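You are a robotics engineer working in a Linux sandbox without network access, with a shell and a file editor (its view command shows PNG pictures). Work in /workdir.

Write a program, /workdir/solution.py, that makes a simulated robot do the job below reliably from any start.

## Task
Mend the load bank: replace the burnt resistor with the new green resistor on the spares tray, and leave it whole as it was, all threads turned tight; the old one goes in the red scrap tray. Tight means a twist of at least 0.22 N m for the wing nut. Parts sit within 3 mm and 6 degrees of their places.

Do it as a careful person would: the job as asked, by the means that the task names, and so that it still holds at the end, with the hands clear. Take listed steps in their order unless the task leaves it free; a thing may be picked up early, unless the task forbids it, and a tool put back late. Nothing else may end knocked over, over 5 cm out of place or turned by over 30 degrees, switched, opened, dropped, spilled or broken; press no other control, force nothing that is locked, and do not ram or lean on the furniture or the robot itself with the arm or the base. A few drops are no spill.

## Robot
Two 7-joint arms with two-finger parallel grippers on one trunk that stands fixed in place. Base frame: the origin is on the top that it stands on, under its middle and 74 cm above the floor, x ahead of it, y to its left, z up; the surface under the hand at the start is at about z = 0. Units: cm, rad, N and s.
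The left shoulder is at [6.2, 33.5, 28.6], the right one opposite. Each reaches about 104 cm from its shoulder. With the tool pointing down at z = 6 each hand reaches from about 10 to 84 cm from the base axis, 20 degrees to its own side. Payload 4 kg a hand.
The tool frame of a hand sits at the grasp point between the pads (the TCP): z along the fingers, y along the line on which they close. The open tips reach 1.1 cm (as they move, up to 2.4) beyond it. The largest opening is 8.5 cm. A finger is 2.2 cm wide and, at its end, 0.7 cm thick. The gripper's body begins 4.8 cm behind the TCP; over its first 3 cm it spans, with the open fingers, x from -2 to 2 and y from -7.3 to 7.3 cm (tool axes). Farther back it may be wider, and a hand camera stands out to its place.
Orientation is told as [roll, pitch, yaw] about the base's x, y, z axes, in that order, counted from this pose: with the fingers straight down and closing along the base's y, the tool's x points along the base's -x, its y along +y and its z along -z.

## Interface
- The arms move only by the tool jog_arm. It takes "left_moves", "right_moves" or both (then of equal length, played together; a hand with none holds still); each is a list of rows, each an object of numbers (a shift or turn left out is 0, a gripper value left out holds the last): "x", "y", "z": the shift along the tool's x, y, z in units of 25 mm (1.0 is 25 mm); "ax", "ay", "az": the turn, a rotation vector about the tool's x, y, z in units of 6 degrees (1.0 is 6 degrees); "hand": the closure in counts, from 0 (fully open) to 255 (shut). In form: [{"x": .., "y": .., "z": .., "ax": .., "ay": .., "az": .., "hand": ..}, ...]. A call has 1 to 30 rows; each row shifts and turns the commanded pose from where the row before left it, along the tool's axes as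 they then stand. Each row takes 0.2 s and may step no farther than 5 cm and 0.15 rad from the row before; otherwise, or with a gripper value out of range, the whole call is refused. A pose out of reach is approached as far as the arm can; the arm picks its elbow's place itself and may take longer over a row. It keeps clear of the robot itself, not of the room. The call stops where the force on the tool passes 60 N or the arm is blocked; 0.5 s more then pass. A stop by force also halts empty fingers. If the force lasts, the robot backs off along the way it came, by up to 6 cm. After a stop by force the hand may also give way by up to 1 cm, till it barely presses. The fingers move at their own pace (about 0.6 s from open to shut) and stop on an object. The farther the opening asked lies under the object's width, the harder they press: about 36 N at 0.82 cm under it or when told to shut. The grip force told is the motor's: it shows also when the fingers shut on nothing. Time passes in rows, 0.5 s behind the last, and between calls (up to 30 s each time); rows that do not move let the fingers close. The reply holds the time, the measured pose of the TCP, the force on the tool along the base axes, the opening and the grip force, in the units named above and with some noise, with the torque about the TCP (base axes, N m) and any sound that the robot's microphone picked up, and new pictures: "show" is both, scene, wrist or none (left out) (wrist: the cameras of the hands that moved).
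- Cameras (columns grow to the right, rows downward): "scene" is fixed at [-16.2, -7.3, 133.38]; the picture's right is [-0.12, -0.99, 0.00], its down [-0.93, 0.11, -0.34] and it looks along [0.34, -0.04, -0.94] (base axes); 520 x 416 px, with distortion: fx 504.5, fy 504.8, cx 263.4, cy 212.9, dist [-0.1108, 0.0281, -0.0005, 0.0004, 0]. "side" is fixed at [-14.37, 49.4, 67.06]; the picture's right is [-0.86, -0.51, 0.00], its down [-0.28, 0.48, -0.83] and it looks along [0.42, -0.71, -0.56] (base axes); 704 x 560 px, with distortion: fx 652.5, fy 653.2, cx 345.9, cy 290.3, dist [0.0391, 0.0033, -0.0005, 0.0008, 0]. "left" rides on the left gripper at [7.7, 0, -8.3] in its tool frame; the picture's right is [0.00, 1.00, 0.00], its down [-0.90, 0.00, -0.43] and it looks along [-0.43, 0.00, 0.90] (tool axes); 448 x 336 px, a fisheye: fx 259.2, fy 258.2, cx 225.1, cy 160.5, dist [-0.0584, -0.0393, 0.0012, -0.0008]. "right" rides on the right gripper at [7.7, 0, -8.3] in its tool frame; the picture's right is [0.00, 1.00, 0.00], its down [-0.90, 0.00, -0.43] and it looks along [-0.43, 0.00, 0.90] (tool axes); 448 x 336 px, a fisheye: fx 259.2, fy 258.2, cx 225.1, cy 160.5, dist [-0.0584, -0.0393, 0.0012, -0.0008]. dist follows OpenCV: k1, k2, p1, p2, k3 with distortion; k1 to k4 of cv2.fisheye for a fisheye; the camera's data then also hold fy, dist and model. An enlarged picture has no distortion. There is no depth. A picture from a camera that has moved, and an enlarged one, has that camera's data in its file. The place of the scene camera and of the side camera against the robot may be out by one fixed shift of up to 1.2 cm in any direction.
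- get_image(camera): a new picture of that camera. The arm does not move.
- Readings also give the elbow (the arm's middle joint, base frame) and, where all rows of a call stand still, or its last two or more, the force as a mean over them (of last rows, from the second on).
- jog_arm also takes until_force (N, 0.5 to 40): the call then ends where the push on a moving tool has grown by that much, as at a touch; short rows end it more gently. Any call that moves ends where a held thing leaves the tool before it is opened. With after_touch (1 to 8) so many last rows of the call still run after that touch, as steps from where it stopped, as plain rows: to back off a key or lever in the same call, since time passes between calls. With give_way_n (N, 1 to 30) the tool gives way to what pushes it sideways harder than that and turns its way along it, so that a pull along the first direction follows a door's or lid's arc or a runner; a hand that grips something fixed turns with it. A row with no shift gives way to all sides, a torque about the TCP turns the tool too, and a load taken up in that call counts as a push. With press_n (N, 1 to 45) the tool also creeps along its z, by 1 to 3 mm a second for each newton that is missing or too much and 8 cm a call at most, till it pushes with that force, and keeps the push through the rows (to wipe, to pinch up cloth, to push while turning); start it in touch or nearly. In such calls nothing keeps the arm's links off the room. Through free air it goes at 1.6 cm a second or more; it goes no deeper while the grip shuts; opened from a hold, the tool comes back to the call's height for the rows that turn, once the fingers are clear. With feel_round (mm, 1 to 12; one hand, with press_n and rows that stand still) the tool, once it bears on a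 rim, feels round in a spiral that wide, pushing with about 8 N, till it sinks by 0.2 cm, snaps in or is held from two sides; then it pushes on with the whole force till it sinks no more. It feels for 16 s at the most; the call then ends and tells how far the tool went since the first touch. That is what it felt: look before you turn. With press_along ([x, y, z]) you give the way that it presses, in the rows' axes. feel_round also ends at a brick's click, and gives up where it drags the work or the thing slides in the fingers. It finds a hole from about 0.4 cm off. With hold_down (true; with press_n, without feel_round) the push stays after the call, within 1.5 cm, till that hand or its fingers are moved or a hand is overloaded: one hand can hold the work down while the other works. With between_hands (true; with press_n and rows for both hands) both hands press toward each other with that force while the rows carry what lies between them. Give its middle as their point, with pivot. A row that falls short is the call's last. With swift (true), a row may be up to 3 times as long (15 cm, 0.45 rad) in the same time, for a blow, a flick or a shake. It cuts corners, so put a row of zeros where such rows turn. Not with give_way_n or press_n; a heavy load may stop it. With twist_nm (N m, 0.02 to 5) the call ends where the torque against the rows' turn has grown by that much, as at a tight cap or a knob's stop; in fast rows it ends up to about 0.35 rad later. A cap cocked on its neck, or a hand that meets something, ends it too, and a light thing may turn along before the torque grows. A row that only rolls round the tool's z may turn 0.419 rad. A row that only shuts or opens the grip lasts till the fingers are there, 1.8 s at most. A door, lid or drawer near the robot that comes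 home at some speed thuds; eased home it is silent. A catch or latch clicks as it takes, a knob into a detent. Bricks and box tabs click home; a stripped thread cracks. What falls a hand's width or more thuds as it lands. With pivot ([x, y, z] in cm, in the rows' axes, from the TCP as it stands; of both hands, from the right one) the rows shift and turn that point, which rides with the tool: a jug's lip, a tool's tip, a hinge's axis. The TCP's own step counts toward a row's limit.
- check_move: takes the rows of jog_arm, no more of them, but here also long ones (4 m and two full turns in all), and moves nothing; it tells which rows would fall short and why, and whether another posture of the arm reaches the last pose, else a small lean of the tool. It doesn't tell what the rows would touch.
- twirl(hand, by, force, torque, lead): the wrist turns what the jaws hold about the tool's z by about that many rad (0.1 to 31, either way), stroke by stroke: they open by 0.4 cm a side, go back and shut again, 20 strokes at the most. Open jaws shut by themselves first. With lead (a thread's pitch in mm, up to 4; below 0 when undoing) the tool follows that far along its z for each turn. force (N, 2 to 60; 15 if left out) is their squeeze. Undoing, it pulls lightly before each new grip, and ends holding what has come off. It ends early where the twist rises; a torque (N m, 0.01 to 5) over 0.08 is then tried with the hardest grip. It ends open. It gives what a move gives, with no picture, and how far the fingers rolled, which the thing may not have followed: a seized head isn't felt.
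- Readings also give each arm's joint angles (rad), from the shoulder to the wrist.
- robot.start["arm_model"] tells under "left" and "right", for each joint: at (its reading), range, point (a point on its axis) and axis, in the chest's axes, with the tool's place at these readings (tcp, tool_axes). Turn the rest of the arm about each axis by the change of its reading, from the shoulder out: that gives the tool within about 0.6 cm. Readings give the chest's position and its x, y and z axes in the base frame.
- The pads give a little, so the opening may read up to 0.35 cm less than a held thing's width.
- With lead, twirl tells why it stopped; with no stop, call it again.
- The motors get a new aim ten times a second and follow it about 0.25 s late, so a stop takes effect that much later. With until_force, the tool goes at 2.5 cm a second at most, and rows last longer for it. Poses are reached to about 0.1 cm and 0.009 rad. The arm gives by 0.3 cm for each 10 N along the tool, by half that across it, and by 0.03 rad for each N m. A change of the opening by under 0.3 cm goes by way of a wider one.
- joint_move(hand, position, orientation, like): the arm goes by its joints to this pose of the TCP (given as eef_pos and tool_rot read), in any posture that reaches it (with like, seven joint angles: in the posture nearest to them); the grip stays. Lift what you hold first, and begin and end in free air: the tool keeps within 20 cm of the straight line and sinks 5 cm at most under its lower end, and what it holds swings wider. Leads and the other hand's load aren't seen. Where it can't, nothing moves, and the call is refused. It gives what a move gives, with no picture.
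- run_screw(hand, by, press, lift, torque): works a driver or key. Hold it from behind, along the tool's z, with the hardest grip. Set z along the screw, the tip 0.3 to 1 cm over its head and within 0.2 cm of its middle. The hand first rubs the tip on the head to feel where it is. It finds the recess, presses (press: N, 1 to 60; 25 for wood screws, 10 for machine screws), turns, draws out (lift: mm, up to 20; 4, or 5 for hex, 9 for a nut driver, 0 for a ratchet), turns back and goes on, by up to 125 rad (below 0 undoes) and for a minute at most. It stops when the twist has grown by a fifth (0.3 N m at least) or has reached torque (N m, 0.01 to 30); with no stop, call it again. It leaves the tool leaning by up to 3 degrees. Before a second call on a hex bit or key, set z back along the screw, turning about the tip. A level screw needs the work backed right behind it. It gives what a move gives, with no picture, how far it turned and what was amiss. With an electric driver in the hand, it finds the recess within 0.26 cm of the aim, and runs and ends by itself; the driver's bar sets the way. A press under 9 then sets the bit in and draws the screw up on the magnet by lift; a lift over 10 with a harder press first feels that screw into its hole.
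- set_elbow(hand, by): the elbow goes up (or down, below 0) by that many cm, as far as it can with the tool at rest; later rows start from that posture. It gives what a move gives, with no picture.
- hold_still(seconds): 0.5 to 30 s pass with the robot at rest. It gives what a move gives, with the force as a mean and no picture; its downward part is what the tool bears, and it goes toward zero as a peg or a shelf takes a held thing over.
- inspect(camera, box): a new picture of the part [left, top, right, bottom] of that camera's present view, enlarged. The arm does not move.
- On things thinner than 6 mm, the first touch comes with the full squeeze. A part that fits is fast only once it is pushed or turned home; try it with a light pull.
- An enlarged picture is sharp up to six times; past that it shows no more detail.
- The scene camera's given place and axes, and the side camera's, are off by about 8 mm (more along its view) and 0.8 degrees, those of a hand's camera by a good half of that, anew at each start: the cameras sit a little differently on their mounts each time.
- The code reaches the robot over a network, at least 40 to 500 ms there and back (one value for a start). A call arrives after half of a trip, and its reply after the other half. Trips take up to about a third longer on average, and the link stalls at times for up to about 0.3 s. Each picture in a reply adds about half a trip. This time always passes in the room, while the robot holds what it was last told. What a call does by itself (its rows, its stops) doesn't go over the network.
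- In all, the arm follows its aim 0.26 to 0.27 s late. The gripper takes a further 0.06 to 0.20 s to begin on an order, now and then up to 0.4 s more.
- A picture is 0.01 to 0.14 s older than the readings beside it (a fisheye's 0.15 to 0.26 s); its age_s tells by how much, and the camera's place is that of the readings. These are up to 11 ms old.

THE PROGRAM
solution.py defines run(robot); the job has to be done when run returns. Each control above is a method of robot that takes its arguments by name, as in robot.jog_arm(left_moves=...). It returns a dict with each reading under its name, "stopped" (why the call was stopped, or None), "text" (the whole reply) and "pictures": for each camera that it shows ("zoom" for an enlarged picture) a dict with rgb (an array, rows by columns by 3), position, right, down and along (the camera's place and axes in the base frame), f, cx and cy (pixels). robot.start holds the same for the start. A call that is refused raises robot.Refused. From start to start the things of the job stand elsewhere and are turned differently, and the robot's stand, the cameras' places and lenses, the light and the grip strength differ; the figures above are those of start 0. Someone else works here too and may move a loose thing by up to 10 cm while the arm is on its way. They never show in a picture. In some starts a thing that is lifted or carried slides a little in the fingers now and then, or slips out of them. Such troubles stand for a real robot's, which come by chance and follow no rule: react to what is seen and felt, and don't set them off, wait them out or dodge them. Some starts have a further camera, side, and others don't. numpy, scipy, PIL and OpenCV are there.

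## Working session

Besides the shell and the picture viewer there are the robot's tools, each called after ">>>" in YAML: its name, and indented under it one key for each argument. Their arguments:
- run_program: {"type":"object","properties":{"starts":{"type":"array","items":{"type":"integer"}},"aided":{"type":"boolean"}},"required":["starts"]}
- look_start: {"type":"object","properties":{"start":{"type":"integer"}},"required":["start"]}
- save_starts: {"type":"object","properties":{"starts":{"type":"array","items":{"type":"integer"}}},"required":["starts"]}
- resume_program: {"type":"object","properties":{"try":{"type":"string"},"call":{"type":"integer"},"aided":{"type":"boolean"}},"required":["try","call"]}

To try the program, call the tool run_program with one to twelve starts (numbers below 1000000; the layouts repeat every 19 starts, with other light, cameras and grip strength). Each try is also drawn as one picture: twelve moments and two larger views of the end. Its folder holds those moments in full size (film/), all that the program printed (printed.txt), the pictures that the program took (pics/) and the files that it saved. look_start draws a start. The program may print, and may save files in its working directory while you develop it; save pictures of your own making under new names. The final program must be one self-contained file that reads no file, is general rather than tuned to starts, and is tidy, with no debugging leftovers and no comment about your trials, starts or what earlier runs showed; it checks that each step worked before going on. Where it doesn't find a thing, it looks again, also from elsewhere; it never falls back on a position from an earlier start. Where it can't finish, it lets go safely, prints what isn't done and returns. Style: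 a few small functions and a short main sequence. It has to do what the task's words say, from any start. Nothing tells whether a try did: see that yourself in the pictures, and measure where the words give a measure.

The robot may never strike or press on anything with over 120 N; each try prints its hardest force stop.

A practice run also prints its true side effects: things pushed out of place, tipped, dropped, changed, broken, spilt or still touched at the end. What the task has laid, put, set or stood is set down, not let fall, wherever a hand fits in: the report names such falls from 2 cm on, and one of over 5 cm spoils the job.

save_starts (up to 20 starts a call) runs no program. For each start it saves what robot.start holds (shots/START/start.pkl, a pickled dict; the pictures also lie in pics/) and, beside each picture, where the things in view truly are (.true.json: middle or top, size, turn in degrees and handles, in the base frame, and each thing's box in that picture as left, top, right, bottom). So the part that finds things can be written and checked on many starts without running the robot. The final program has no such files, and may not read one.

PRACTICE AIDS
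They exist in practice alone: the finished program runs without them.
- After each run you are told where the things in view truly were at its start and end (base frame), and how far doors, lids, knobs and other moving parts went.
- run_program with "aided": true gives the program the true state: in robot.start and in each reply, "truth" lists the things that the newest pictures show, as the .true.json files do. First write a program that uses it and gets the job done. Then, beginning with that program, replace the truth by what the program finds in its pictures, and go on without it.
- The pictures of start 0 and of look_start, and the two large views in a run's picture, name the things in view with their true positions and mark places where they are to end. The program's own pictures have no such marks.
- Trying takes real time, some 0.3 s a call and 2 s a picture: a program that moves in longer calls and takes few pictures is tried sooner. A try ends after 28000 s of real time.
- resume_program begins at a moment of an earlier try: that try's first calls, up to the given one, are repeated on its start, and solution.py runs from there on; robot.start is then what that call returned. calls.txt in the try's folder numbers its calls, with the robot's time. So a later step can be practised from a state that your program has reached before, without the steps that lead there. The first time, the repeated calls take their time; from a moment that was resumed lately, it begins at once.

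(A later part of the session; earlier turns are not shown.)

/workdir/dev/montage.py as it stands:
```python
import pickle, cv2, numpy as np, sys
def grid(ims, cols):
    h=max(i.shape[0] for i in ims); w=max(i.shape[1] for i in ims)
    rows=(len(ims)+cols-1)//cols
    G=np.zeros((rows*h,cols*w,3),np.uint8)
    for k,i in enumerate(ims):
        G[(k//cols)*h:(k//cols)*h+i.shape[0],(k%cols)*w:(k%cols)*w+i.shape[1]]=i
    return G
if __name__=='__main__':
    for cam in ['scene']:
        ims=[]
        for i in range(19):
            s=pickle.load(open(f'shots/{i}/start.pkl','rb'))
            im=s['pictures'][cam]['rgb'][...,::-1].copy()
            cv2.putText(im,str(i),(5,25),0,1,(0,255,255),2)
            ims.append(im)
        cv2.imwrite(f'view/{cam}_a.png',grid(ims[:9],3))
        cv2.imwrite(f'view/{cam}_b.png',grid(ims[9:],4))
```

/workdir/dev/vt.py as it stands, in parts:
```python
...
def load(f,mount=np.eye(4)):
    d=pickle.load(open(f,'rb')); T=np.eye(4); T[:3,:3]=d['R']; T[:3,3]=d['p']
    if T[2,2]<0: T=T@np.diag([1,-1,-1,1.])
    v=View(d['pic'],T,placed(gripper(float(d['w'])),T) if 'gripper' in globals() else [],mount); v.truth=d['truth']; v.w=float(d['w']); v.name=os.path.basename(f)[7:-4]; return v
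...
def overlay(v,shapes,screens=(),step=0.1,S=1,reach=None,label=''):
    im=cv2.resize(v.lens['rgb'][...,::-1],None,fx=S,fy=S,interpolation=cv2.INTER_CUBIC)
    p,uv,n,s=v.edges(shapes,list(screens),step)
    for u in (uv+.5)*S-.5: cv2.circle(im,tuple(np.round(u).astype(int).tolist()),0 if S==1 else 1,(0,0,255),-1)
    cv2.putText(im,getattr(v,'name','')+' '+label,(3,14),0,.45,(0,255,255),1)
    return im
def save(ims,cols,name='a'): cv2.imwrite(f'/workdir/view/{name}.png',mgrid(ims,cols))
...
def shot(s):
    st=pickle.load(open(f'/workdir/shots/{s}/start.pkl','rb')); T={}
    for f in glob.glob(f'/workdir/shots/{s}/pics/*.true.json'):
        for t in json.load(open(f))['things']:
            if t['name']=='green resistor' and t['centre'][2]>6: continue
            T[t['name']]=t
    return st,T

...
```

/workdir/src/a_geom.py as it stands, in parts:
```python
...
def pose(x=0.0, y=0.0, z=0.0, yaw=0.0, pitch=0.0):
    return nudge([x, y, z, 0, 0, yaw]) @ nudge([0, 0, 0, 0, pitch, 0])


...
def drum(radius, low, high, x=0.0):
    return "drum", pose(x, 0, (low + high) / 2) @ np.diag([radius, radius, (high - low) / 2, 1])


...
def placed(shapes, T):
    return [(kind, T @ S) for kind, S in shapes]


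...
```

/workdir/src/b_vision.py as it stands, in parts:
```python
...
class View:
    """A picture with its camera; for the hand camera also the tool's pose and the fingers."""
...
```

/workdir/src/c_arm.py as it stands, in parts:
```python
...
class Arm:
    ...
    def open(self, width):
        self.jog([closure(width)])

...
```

View /workdir/start0/pics/000_side.png

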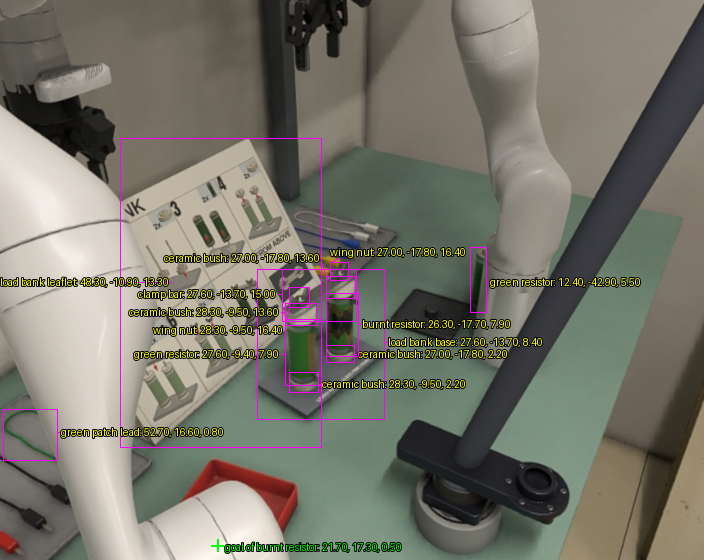

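View /workdir/start0/pics/000_scene.png

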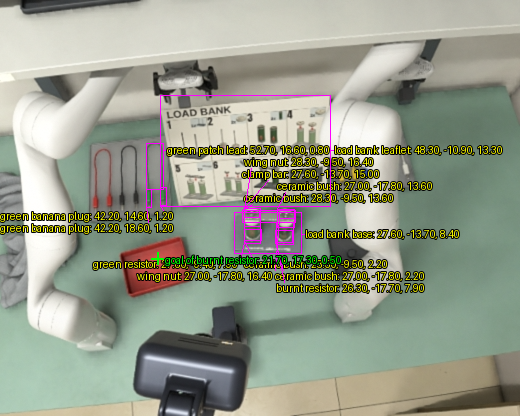

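```bash
cd /workdir && cat dev/t4.py; cat dev/t6.py; cat dev/t9.py; cat dev/lg.sh; cat dev/g.py; cat dev/pk.py; ls runs/007_start0 | head -80; cat > /tmp/l.py <<'E'
import sys; sys.path.insert(0,'/workdir/dev')
from vt import *
for s in range(19):
    st,T=shot(s)
    print(s, {k[:9]:(np.round(t['centre'][:2],0).tolist(), round(t.get('yaw',0))) for k,t in T.items() if 'centre' in t and not any(w in k for w in('nut','bush','bar','burnt','rod'))}, [k for k in st['pictures']])
print(T.keys())
E
OMP_NUM_THREADS=1 python3 /tmp/l.py
```

```text
from vt import *
M=BASE[:1]+placed(BAR[:1],pose(z=14.5))
for x in RODS: M=M+placed(BUSH[:1],pose(x,0,12.7))+placed(RESISTOR[:1],pose(x,0,2.4,-pi/2))
for s in map(int,sys.argv[1:]):
    st,T=shot(s); res=[]
    for cam in ('scene','side'):
        v=View(st['pictures'][cam]); t0=time.time()
        places=lattice(45,80,1.5)+[45,0,0]; turns=np.arange(0,pi,pi/12); b=T['load bank base']; good=[]; bad=[0]
        for i,(q,P) in enumerate(spot(BANK_CUES,[v],places,turns,6)):
            P=search(M,P,[v],3,np.arange(-3,4)*.07,count=1)[0]; P,e=fit(M,P,[v],[1,1,0,0,0,.1])
            if norm(P[:2,3]-b['centre'][:2])<5: good.append('#%d %.2f'%(i,e))
            else: bad.append(e)
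        res.append(f'{cam} {good} bad {max(bad):.2f}')
    print(s,*res)
from vt import *
M=full_bank(); rng=np.random.default_rng(1)
for s in sys.argv[1:]:
    vs=[load(f) for f in sorted(glob.glob(f'/workdir/runs/013_start{s}/*_cal.pkl'))][:-2]
    t=tr(vs[0],'load bank base'); T=pose(*t['centre'][:2],0,np.radians(t['yaw'])); t0=time.time()
    P,q=fit(M,search(M,T,vs[:1],2,count=1)[0],vs[:1],[1,1,0,0,0,.1])
    for reach in (1.0,0.2): P,q=fit(M,P,vs,[1,1,0,0,0,.1],reach=reach,calibrate=True)
    m=vs[0].mount; print(s,len(vs),t['centre'][:2],t['yaw'],P[:2,3],'%.2f'%np.degrees(heading(P)),'%.2f'%q,mdesc(m),'%.0fs'%(time.time()-t0))
    pickle.dump((m,P),open(f'/workdir/dev/mount{s}.pkl','wb'))
    vs=[load(f,m) for f in sorted(glob.glob(f'/workdir/runs/013_start{s}/*_cal.pkl'))]
    scr=placed(M[5:],P)
    print('   plate',[np.r_[(D:=inv(P)@fit(PLATE,P,[v],[1,1,0,0,0,.1],scr,reach=.15)[0])[:2,3],np.degrees(heading(D))].round(2).tolist() for v in vs])
    L=[sh for x in RODS for sh in placed(LUGS,pose(x,0,2.4,-pi/2))]; body=placed([m_ for m_ in M if not(m_[0]=='box' and abs(norm(m_[1][:3,1])-.085)<.01)],P)
    print('   lugs',[round(fit(L,P@pose(yaw=a),vs,[.05,.05,0,0,0,0],body,reach=.05)[1],2) for a in (0,pi)],
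      'green',[share(vs,'green',apply(P,np.vstack([circle(2.05,z,x) for z in np.arange(4.5,11.6,.5)])),placed(M,P)).round(2) for x in RODS])
    gl=[load(f,m) for f in sorted(glob.glob(f'/workdir/runs/013_start{s}/*_full.pkl'))]; t0=time.time()
    pl=lattice(45,45,.7)+P[:3,3]; print('   spare',[(round(q,2),T[:2,3].round(1).tolist()) for q,T in spot(SPARE_CUES,gl,pl,count=3)],'%.0fs'%(time.time()-t0))
from vt import *
ims=[]; m,P=pickle.load(open(f'/workdir/dev/mount31.pkl','rb'))
for f in sorted(glob.glob(f'/workdir/runs/013_start31/*_hand.pkl'))+sorted(glob.glob(f'/workdir/runs/013_start31/*_full.pkl'))[:1]:
    v=load(f,m); sh=v.fingers; v.fingers=[]; v.lens['rgb']=(255*(v.lens['rgb']/255.)**.6).astype(np.uint8); ims.append(overlay(v,sh,step=0.12,S=1.5,label=str(v.w)))
save(ims,3)
sed -E 's/ r=\[[^]]*\]//; s/ +/ /g; s/\[ /[/g; s/ \]/]/g; s/ j7=[-0-9.]+//; s/^\[[0-9]+\] //' $1
import sys, cv2, numpy as np, os
sys.path.insert(0,os.path.dirname(__file__))
from montage import grid
out,cols=sys.argv[1],int(sys.argv[2]); fs=sys.argv[3:]
sc=float(os.environ.get('S',1))
ims=[]
for f in fs:
    im=cv2.imread(f)
    if sc!=1: im=cv2.resize(im,None,fx=sc,fy=sc,interpolation=cv2.INTER_CUBIC if sc>1 else cv2.INTER_AREA)
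    p=f.split('/')
    cv2.putText(im,(p[-3] if len(p)>2 else '')+' '+p[-1][:-4],(3,14),0,.45,(0,255,255),1)
    ims.append(im)
cv2.imwrite('/workdir/view/'+out+'.png',grid(ims,cols))
import sys, cv2, numpy as np, os, pickle
sys.path.insert(0,os.path.dirname(__file__))
from montage import grid
out,cols=sys.argv[1],int(sys.argv[2]); sc=float(os.environ.get('S',1)); ims=[]
for f in sys.argv[3:]:
    im=pickle.load(open(f,'rb'))['pic']['rgb'][...,::-1].copy()
    if sc!=1: im=cv2.resize(im,None,fx=sc,fy=sc,interpolation=cv2.INTER_CUBIC if sc>1 else cv2.INTER_AREA)
    cv2.putText(im,os.path.basename(f)[7:-4],(3,14),0,.45,(0,255,255),1); ims.append(im)
cv2.imwrite('/workdir/view/'+out+'.png',grid(ims,cols))
0011.9_001_over.pkl
0013.0_002_full.pkl
0013.0_003_bank.pkl
0016.1_004_full.pkl
0016.1_005_bank.pkl
0021.6_006_full.pkl
0021.6_007_bank.pkl
0025.3_008_nut_on.pkl
0130.1_009_held_nut.pkl
0130.1_010_rod.pkl
0134.9_011_held_nut.pkl
0138.6_012_nut_table.pkl
0146.0_013_nut_on.pkl
0244.0_014_held_nut.pkl
0244.0_015_rod.pkl
0249.3_016_held_nut.pkl
0253.3_017_nut_table.pkl
0258.4_018_bar_on.pkl
0266.4_019_held_bar.pkl
0269.5_020_held_bar.pkl
0274.3_021_bar_table.pkl
0278.7_022_bush_on.pkl
0278.7_023_bank2.pkl
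0284.9_024_held_bush.pkl
0287.6_025_held_bush.pkl
0294.4_026_bush_table.pkl
0297.8_027_burnt_on.pkl
0308.0_028_held_burnt.pkl
0311.2_029_full_tray.pkl
0313.7_030_held_burnt.pkl
0317.5_031_burnt_tray.pkl
0321.0_032_bank3.pkl
0321.0_033_seat.pkl
0321.0_034_rod.pkl
0327.4_035_full_new.pkl
0329.2_036_new_table.pkl
0337.0_037_held_new.pkl
0338.7_038_held_new.pkl
0343.5_039_new_low.pkl
0374.8_040_new_on.pkl
calls.txt
film
film.png
log.txt
pics
printed.txt
solution.py
0 {'load bank': ([48.0, -11.0], -91), 'green res': ([12.0, -43.0], -81), 'green pat': ([53.0, 17.0], 0), 'green ban': ([42.0, 19.0], -90)} ['scene', 'right', 'left', 'side']
1 {'load bank': ([53.0, -16.0], -90), 'green res': ([35.0, -48.0], -18), 'yellow ba': ([47.0, -46.0], -90), 'blue bana': ([47.0, -49.0], -90)} ['scene', 'right', 'left', 'side']
2 {'load bank': ([53.0, -16.0], -86), 'green res': ([25.0, -50.0], -39), 'green ban': ([47.0, 14.0], -90), 'green pat': ([58.0, 12.0], 0)} ['scene', 'right', 'left', 'side']
3 {'load bank': ([53.0, -6.0], -90), 'green res': ([25.0, -40.0], -42), 'yellow ba': ([47.0, -36.0], -90), 'spares tr': ([24.0, -30.0], -90)} ['scene', 'right', 'left', 'side']
4 {'load bank': ([53.0, -16.0], -90), 'green res': ([26.0, -49.0], 153), 'blue bana': ([47.0, -53.0], -90), 'yellow ba': ([47.0, -46.0], -90)} ['scene', 'right', 'left', 'side']
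5 {'load bank': ([53.0, -11.0], -90), 'green res': ([28.0, -24.0], 172), 'yellow ba': ([47.0, -41.0], -90), 'blue bana': ([47.0, -44.0], -90)} ['scene', 'right', 'left', 'side']
6 {'load bank': ([53.0, -11.0], -90), 'green res': ([36.0, -39.0], 75), 'yellow ba': ([47.0, -41.0], -90), 'blue bana': ([47.0, -44.0], -90)} ['scene', 'right', 'left', 'side']
7 {'load bank': ([53.0, -16.0], -90), 'green res': ([25.0, -28.0], 118), 'blue bana': ([47.0, -53.0], -90), 'yellow ba': ([47.0, -46.0], -90)} ['scene', 'right', 'left', 'side']
8 {'load bank': ([53.0, -6.0], -92), 'green res': ([25.0, -39.0], -116), 'green ban': ([47.0, 24.0], -90), 'red scrap': ([21.0, 18.0], -80)} ['scene', 'right', 'left', 'side']
9 {'load bank': ([53.0, -11.0], -90), 'green res': ([38.0, -27.0], -44), 'green ban': ([47.0, 19.0], -90), 'yellow ba': ([47.0, -37.0], -90)} ['scene', 'right', 'left', 'side']
10 {'load bank': ([25.0, -10.0], -80), 'green res': ([27.0, -31.0], 1), 'green ban': ([47.0, 14.0], -90), 'black ban': ([47.0, 21.0], -90)} ['scene', 'right', 'left', 'side']
11 {'load bank': ([53.0, -16.0], -90), 'green res': ([13.0, -42.0], -13), 'green ban': ([47.0, 14.0], -90), 'green pat': ([58.0, 12.0], 0)} ['scene', 'right', 'left', 'side']
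12 {'load bank': ([54.0, -60.0], 4), 'green res': ([64.0, -75.0], 25), 'red banan': ([51.0, -13.0], -45), 'grey t-sh': ([32.0, -2.0], 0), 'black ban': ([54.0, -15.0], -45)} ['scene', 'right', 'left', 'side']
13 {'load bank': ([53.0, -1.0], -90), 'green res': ([20.0, -12.0], 107), 'black ban': ([47.0, 32.0], -90), 'red banan': ([47.0, 40.0], -90)} ['scene', 'right', 'left', 'side']
14 {'load bank': ([53.0, -6.0], -90), 'green res': ([27.0, -17.0], -7), 'green ban': ([47.0, 20.0], -90), 'white ban': ([47.0, -47.0], -90)} ['scene', 'right', 'left', 'side']
15 {'load bank': ([54.0, -11.0], -91), 'green res': ([31.0, -11.0], -48), 'green ban': ([47.0, 19.0], -90), 'green pat': ([58.0, 17.0], 0)} ['scene', 'right', 'left', 'side']
16 {'load bank': ([53.0, -16.0], -90), 'green res': ([37.0, -33.0], 74), 'green ban': ([47.0, 14.0], -90), 'green pat': ([58.0, 12.0], 0)} ['scene', 'right', 'left', 'side']
17 {'load bank': ([31.0, -6.0], -77), 'green res': ([19.0, -8.0], 23), 'yellow ba': ([47.0, -31.0], -90), 'blue bana': ([47.0, -34.0], -90), 'yellow pa': ([58.0, -29.0], 0)} ['scene', 'right', 'left', 'side']
18 {'load bank': ([54.0, -16.0], -93), 'green res': ([31.0, -32.0], 86), 'green ban': ([47.0, 14.0], -90), 'green pat': ([58.0, 12.0], 0)} ['scene', 'right', 'left', 'side']
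dict_keys(['load bank base', 'ceramic bush', 'green resistor', 'clamp bar', 'wing nut', 'burnt resistor', 'red scrap tray inside', 'load bank leaflet', 'green banana plug', 'green patch lead'])
```

```bash
cd /workdir && cat > /tmp/l.py <<'E'
import sys; sys.path.insert(0,'/workdir/dev')
from vt import *
for s in range(19):
    st,T=shot(s); _,T2=shot(s+19); T={**T2,**T}
    f=lambda n:(np.round(T[n].get('centre',T[n].get('top'))[:2],0).tolist(), round(T[n].get('yaw',0))) if n in T else None
    print(s,'bank',f('load bank base'),'new',f('green resistor'),'red',f('red scrap tray inside'),'spares',f('spares tray'),'leaf',f('load bank leaflet'),'R',np.round(st['right_eef_pos']).tolist(),'L',np.round(st['left_eef_pos']).tolist())
E
OMP_NUM_THREADS=1 python3 /tmp/l.py; S=0.75 python3 dev/g.py a 5 $(for s in 0 1 2 3 4 5 6 7 8 9 10 11 12 13 14 15 16 17 18; do ls shots/$s/pics/*scene.png; done)
```

```text
0 bank ([28.0, -14.0], -99) new ([12.0, -43.0], -81) red ([22.0, 17.0], -80) spares None leaf ([48.0, -11.0], -91) R [46.0, -42.0, 38.0] L [54.0, 3.0, 30.0]
1 bank ([23.0, -12.0], -90) new ([35.0, -48.0], -18) red ([19.0, 13.0], -61) spares None leaf ([53.0, -16.0], -90) R [47.0, -43.0, 30.0] L [54.0, -3.0, 30.0]
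2 bank ([16.0, -13.0], -135) new ([25.0, -50.0], -39) red ([25.0, 14.0], -105) spares None leaf ([53.0, -16.0], -86) R [44.0, -47.0, 37.0] L [54.0, -2.0, 30.0]
3 bank ([31.0, -14.0], -35) new ([25.0, -40.0], -42) red ([22.0, 24.0], -74) spares ([24.0, -30.0], -90) leaf ([53.0, -6.0], -90) R [36.0, -29.0, 35.0] L [54.0, 8.0, 36.0]
4 bank ([28.0, -17.0], -108) new ([26.0, -49.0], 153) red ([24.0, 16.0], -120) spares None leaf ([53.0, -16.0], -90) R [50.0, -50.0, 30.0] L [54.0, 1.0, 33.0]
5 bank ([27.0, -5.0], -67) new ([28.0, -24.0], 172) red ([26.0, 18.0], -112) spares None leaf ([53.0, -11.0], -90) R [45.0, -30.0, 33.0] L [37.0, 9.0, 38.0]
6 bank ([24.0, -12.0], -68) new ([36.0, -39.0], 75) red ([18.0, 15.0], -91) spares None leaf ([53.0, -11.0], -90) R [40.0, -36.0, 33.0] L [54.0, -4.0, 30.0]
7 bank ([17.0, -13.0], -120) new ([25.0, -28.0], 118) red ([24.0, 12.0], -102) spares None leaf ([53.0, -16.0], -90) R [40.0, -51.0, 35.0] L [45.0, -8.0, 38.0]
8 bank ([21.0, -8.0], -83) new ([25.0, -39.0], -116) red ([21.0, 18.0], -80) spares None leaf ([53.0, -6.0], -92) R [30.0, -22.0, 39.0] L [37.0, 8.0, 33.0]
9 bank ([23.0, -11.0], -29) new ([38.0, -27.0], -44) red ([24.0, 17.0], -99) spares None leaf ([53.0, -11.0], -90) R [37.0, -28.0, 38.0] L [46.0, 0.0, 36.0]
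10 bank ([25.0, -10.0], -80) new ([27.0, -31.0], 1) red ([22.0, 12.0], -55) spares None leaf ([53.0, -16.0], -89) R [46.0, -39.0, 37.0] L [45.0, 8.0, 30.0]
11 bank ([21.0, -14.0], -57) new ([13.0, -42.0], -13) red ([21.0, 10.0], -122) spares None leaf ([53.0, -16.0], -90) R [30.0, -35.0, 41.0] L [54.0, -4.0, 35.0]
12 bank ([54.0, -60.0], 4) new ([64.0, -75.0], 25) red ([45.0, -37.0], -24) spares None leaf None R [17.0, -66.0, 33.0] L [45.0, -8.0, 33.0]
13 bank ([24.0, 5.0], -144) new ([20.0, -12.0], 107) red ([24.0, 27.0], -111) spares None leaf ([53.0, -1.0], -90) R [37.0, -7.0, 38.0] L [42.0, 35.0, 38.0]
14 bank ([16.0, -13.0], -95) new ([27.0, -17.0], -7) red ([20.0, 24.0], -105) spares None leaf ([53.0, -6.0], -90) R [37.0, -50.0, 38.0] L [54.0, -4.0, 30.0]
15 bank ([13.0, -7.0], -83) new ([31.0, -11.0], -48) red ([18.0, 17.0], -111) spares None leaf ([54.0, -11.0], -91) R [30.0, -23.0, 41.0] L [46.0, 0.0, 37.0]
16 bank ([17.0, -14.0], -154) new ([37.0, -33.0], 74) red ([23.0, 9.0], -114) spares None leaf ([53.0, -16.0], -90) R [40.0, -48.0, 38.0] L [54.0, -3.0, 30.0]
17 bank ([31.0, -6.0], -77) new ([19.0, -8.0], 23) red ([19.0, 26.0], -97) spares None leaf ([53.0, -1.0], -90) R [48.0, -25.0, 30.0] L [37.0, 8.0, 38.0]
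18 bank ([19.0, -16.0], -114) new ([31.0, -32.0], 86) red ([19.0, 8.0], -61) spares None leaf ([54.0, -16.0], -93) R [30.0, -35.0, 41.0] L [54.0, -2.0, 33.0]
```

View /workdir/view/a.png

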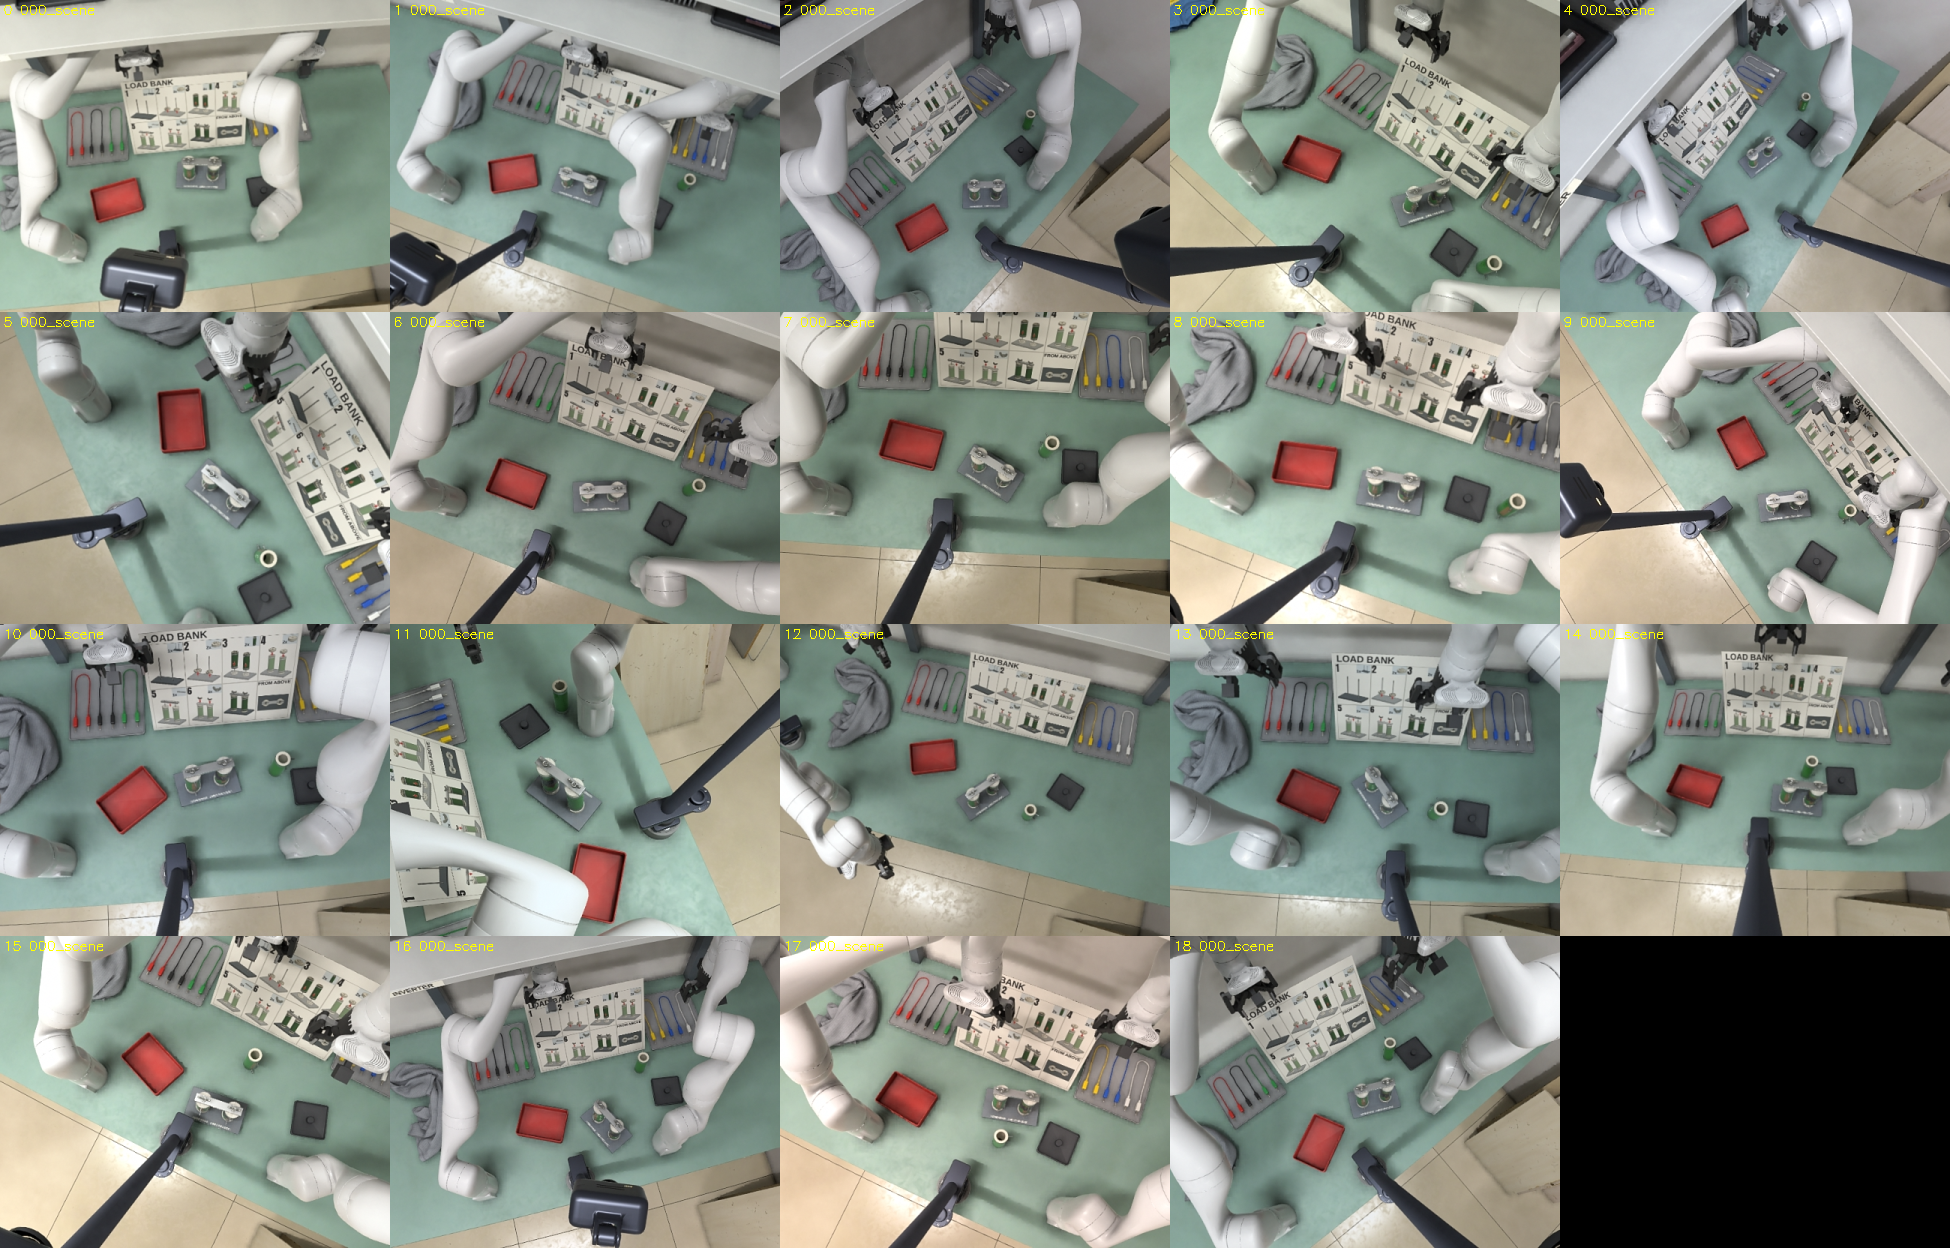

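```bash
cd /workdir && df -h . | tail -1; cat > /tmp/l.py <<'E'
import sys; sys.path.insert(0,'/workdir/dev')
from vt import *
st,T=shot(3)
for n in ('spares tray','red scrap tray inside','load bank leaflet','wing nut','green resistor'): print(T[n])
ims=[]
R=[drum(6,0,12),drum(3,12,40)]+placed([drum(5,20,35)],pose(6.2,-33.5))
for s in (0,5,15):
    st,T=shot(s); v=View(st['pictures']['side']); ims.append(overlay(v,R,step=.5))
m,P=pickle.load(open('/workdir/dev/mount34.pkl','rb'))
for f in sorted(glob.glob('/workdir/runs/013_start34/*_full.pkl'))[:6]:
    v=load(f,m); ims.append(overlay(v,R,step=.5,S=1.5))
save(ims,3)
E
OMP_NUM_THREADS=1 python3 /tmp/l.py
```

```text
/dev/vda        252G  2.1G   80G   3% /
{'name': 'spares tray', 'centre': [24.5, -30.0, 1.1], 'size': [11.0, 11.0, 2.1], 'yaw': -90.0, 'tilt': 0, 'foot_top_z': [0.0, 2.1], 'box': [19, -41, 80, 25]}
{'name': 'red scrap tray inside', 'top': [21.6, 24.3, 0.5], 'size': [16.0, 11.0], 'yaw': -74.0}
{'name': 'load bank leaflet', 'centre': [53.0, -6.0, 13.3], 'size': [42.0, 19.3, 26.5], 'yaw': -90.0, 'tilt': 0, 'foot_top_z': [0.0, 26.5], 'box': [-12, 34, 306, 198]}
{'name': 'wing nut', 'centre': [34.6, -16.2, 16.4], 'size': [3.6, 1.4, 1.8], 'yaw': -35.0, 'tilt': 0, 'foot_top_z': [15.5, 17.3], 'box': [42, -19, 68, 11]}
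{'name': 'green resistor', 'centre': [25.3, -40.1, 5.5], 'size': [4.0, 5.4, 11.0], 'yaw': -42.0, 'tilt': 0, 'foot_top_z': [0.0, 11.0], 'box': [-3, -28, 57, 41]}
```

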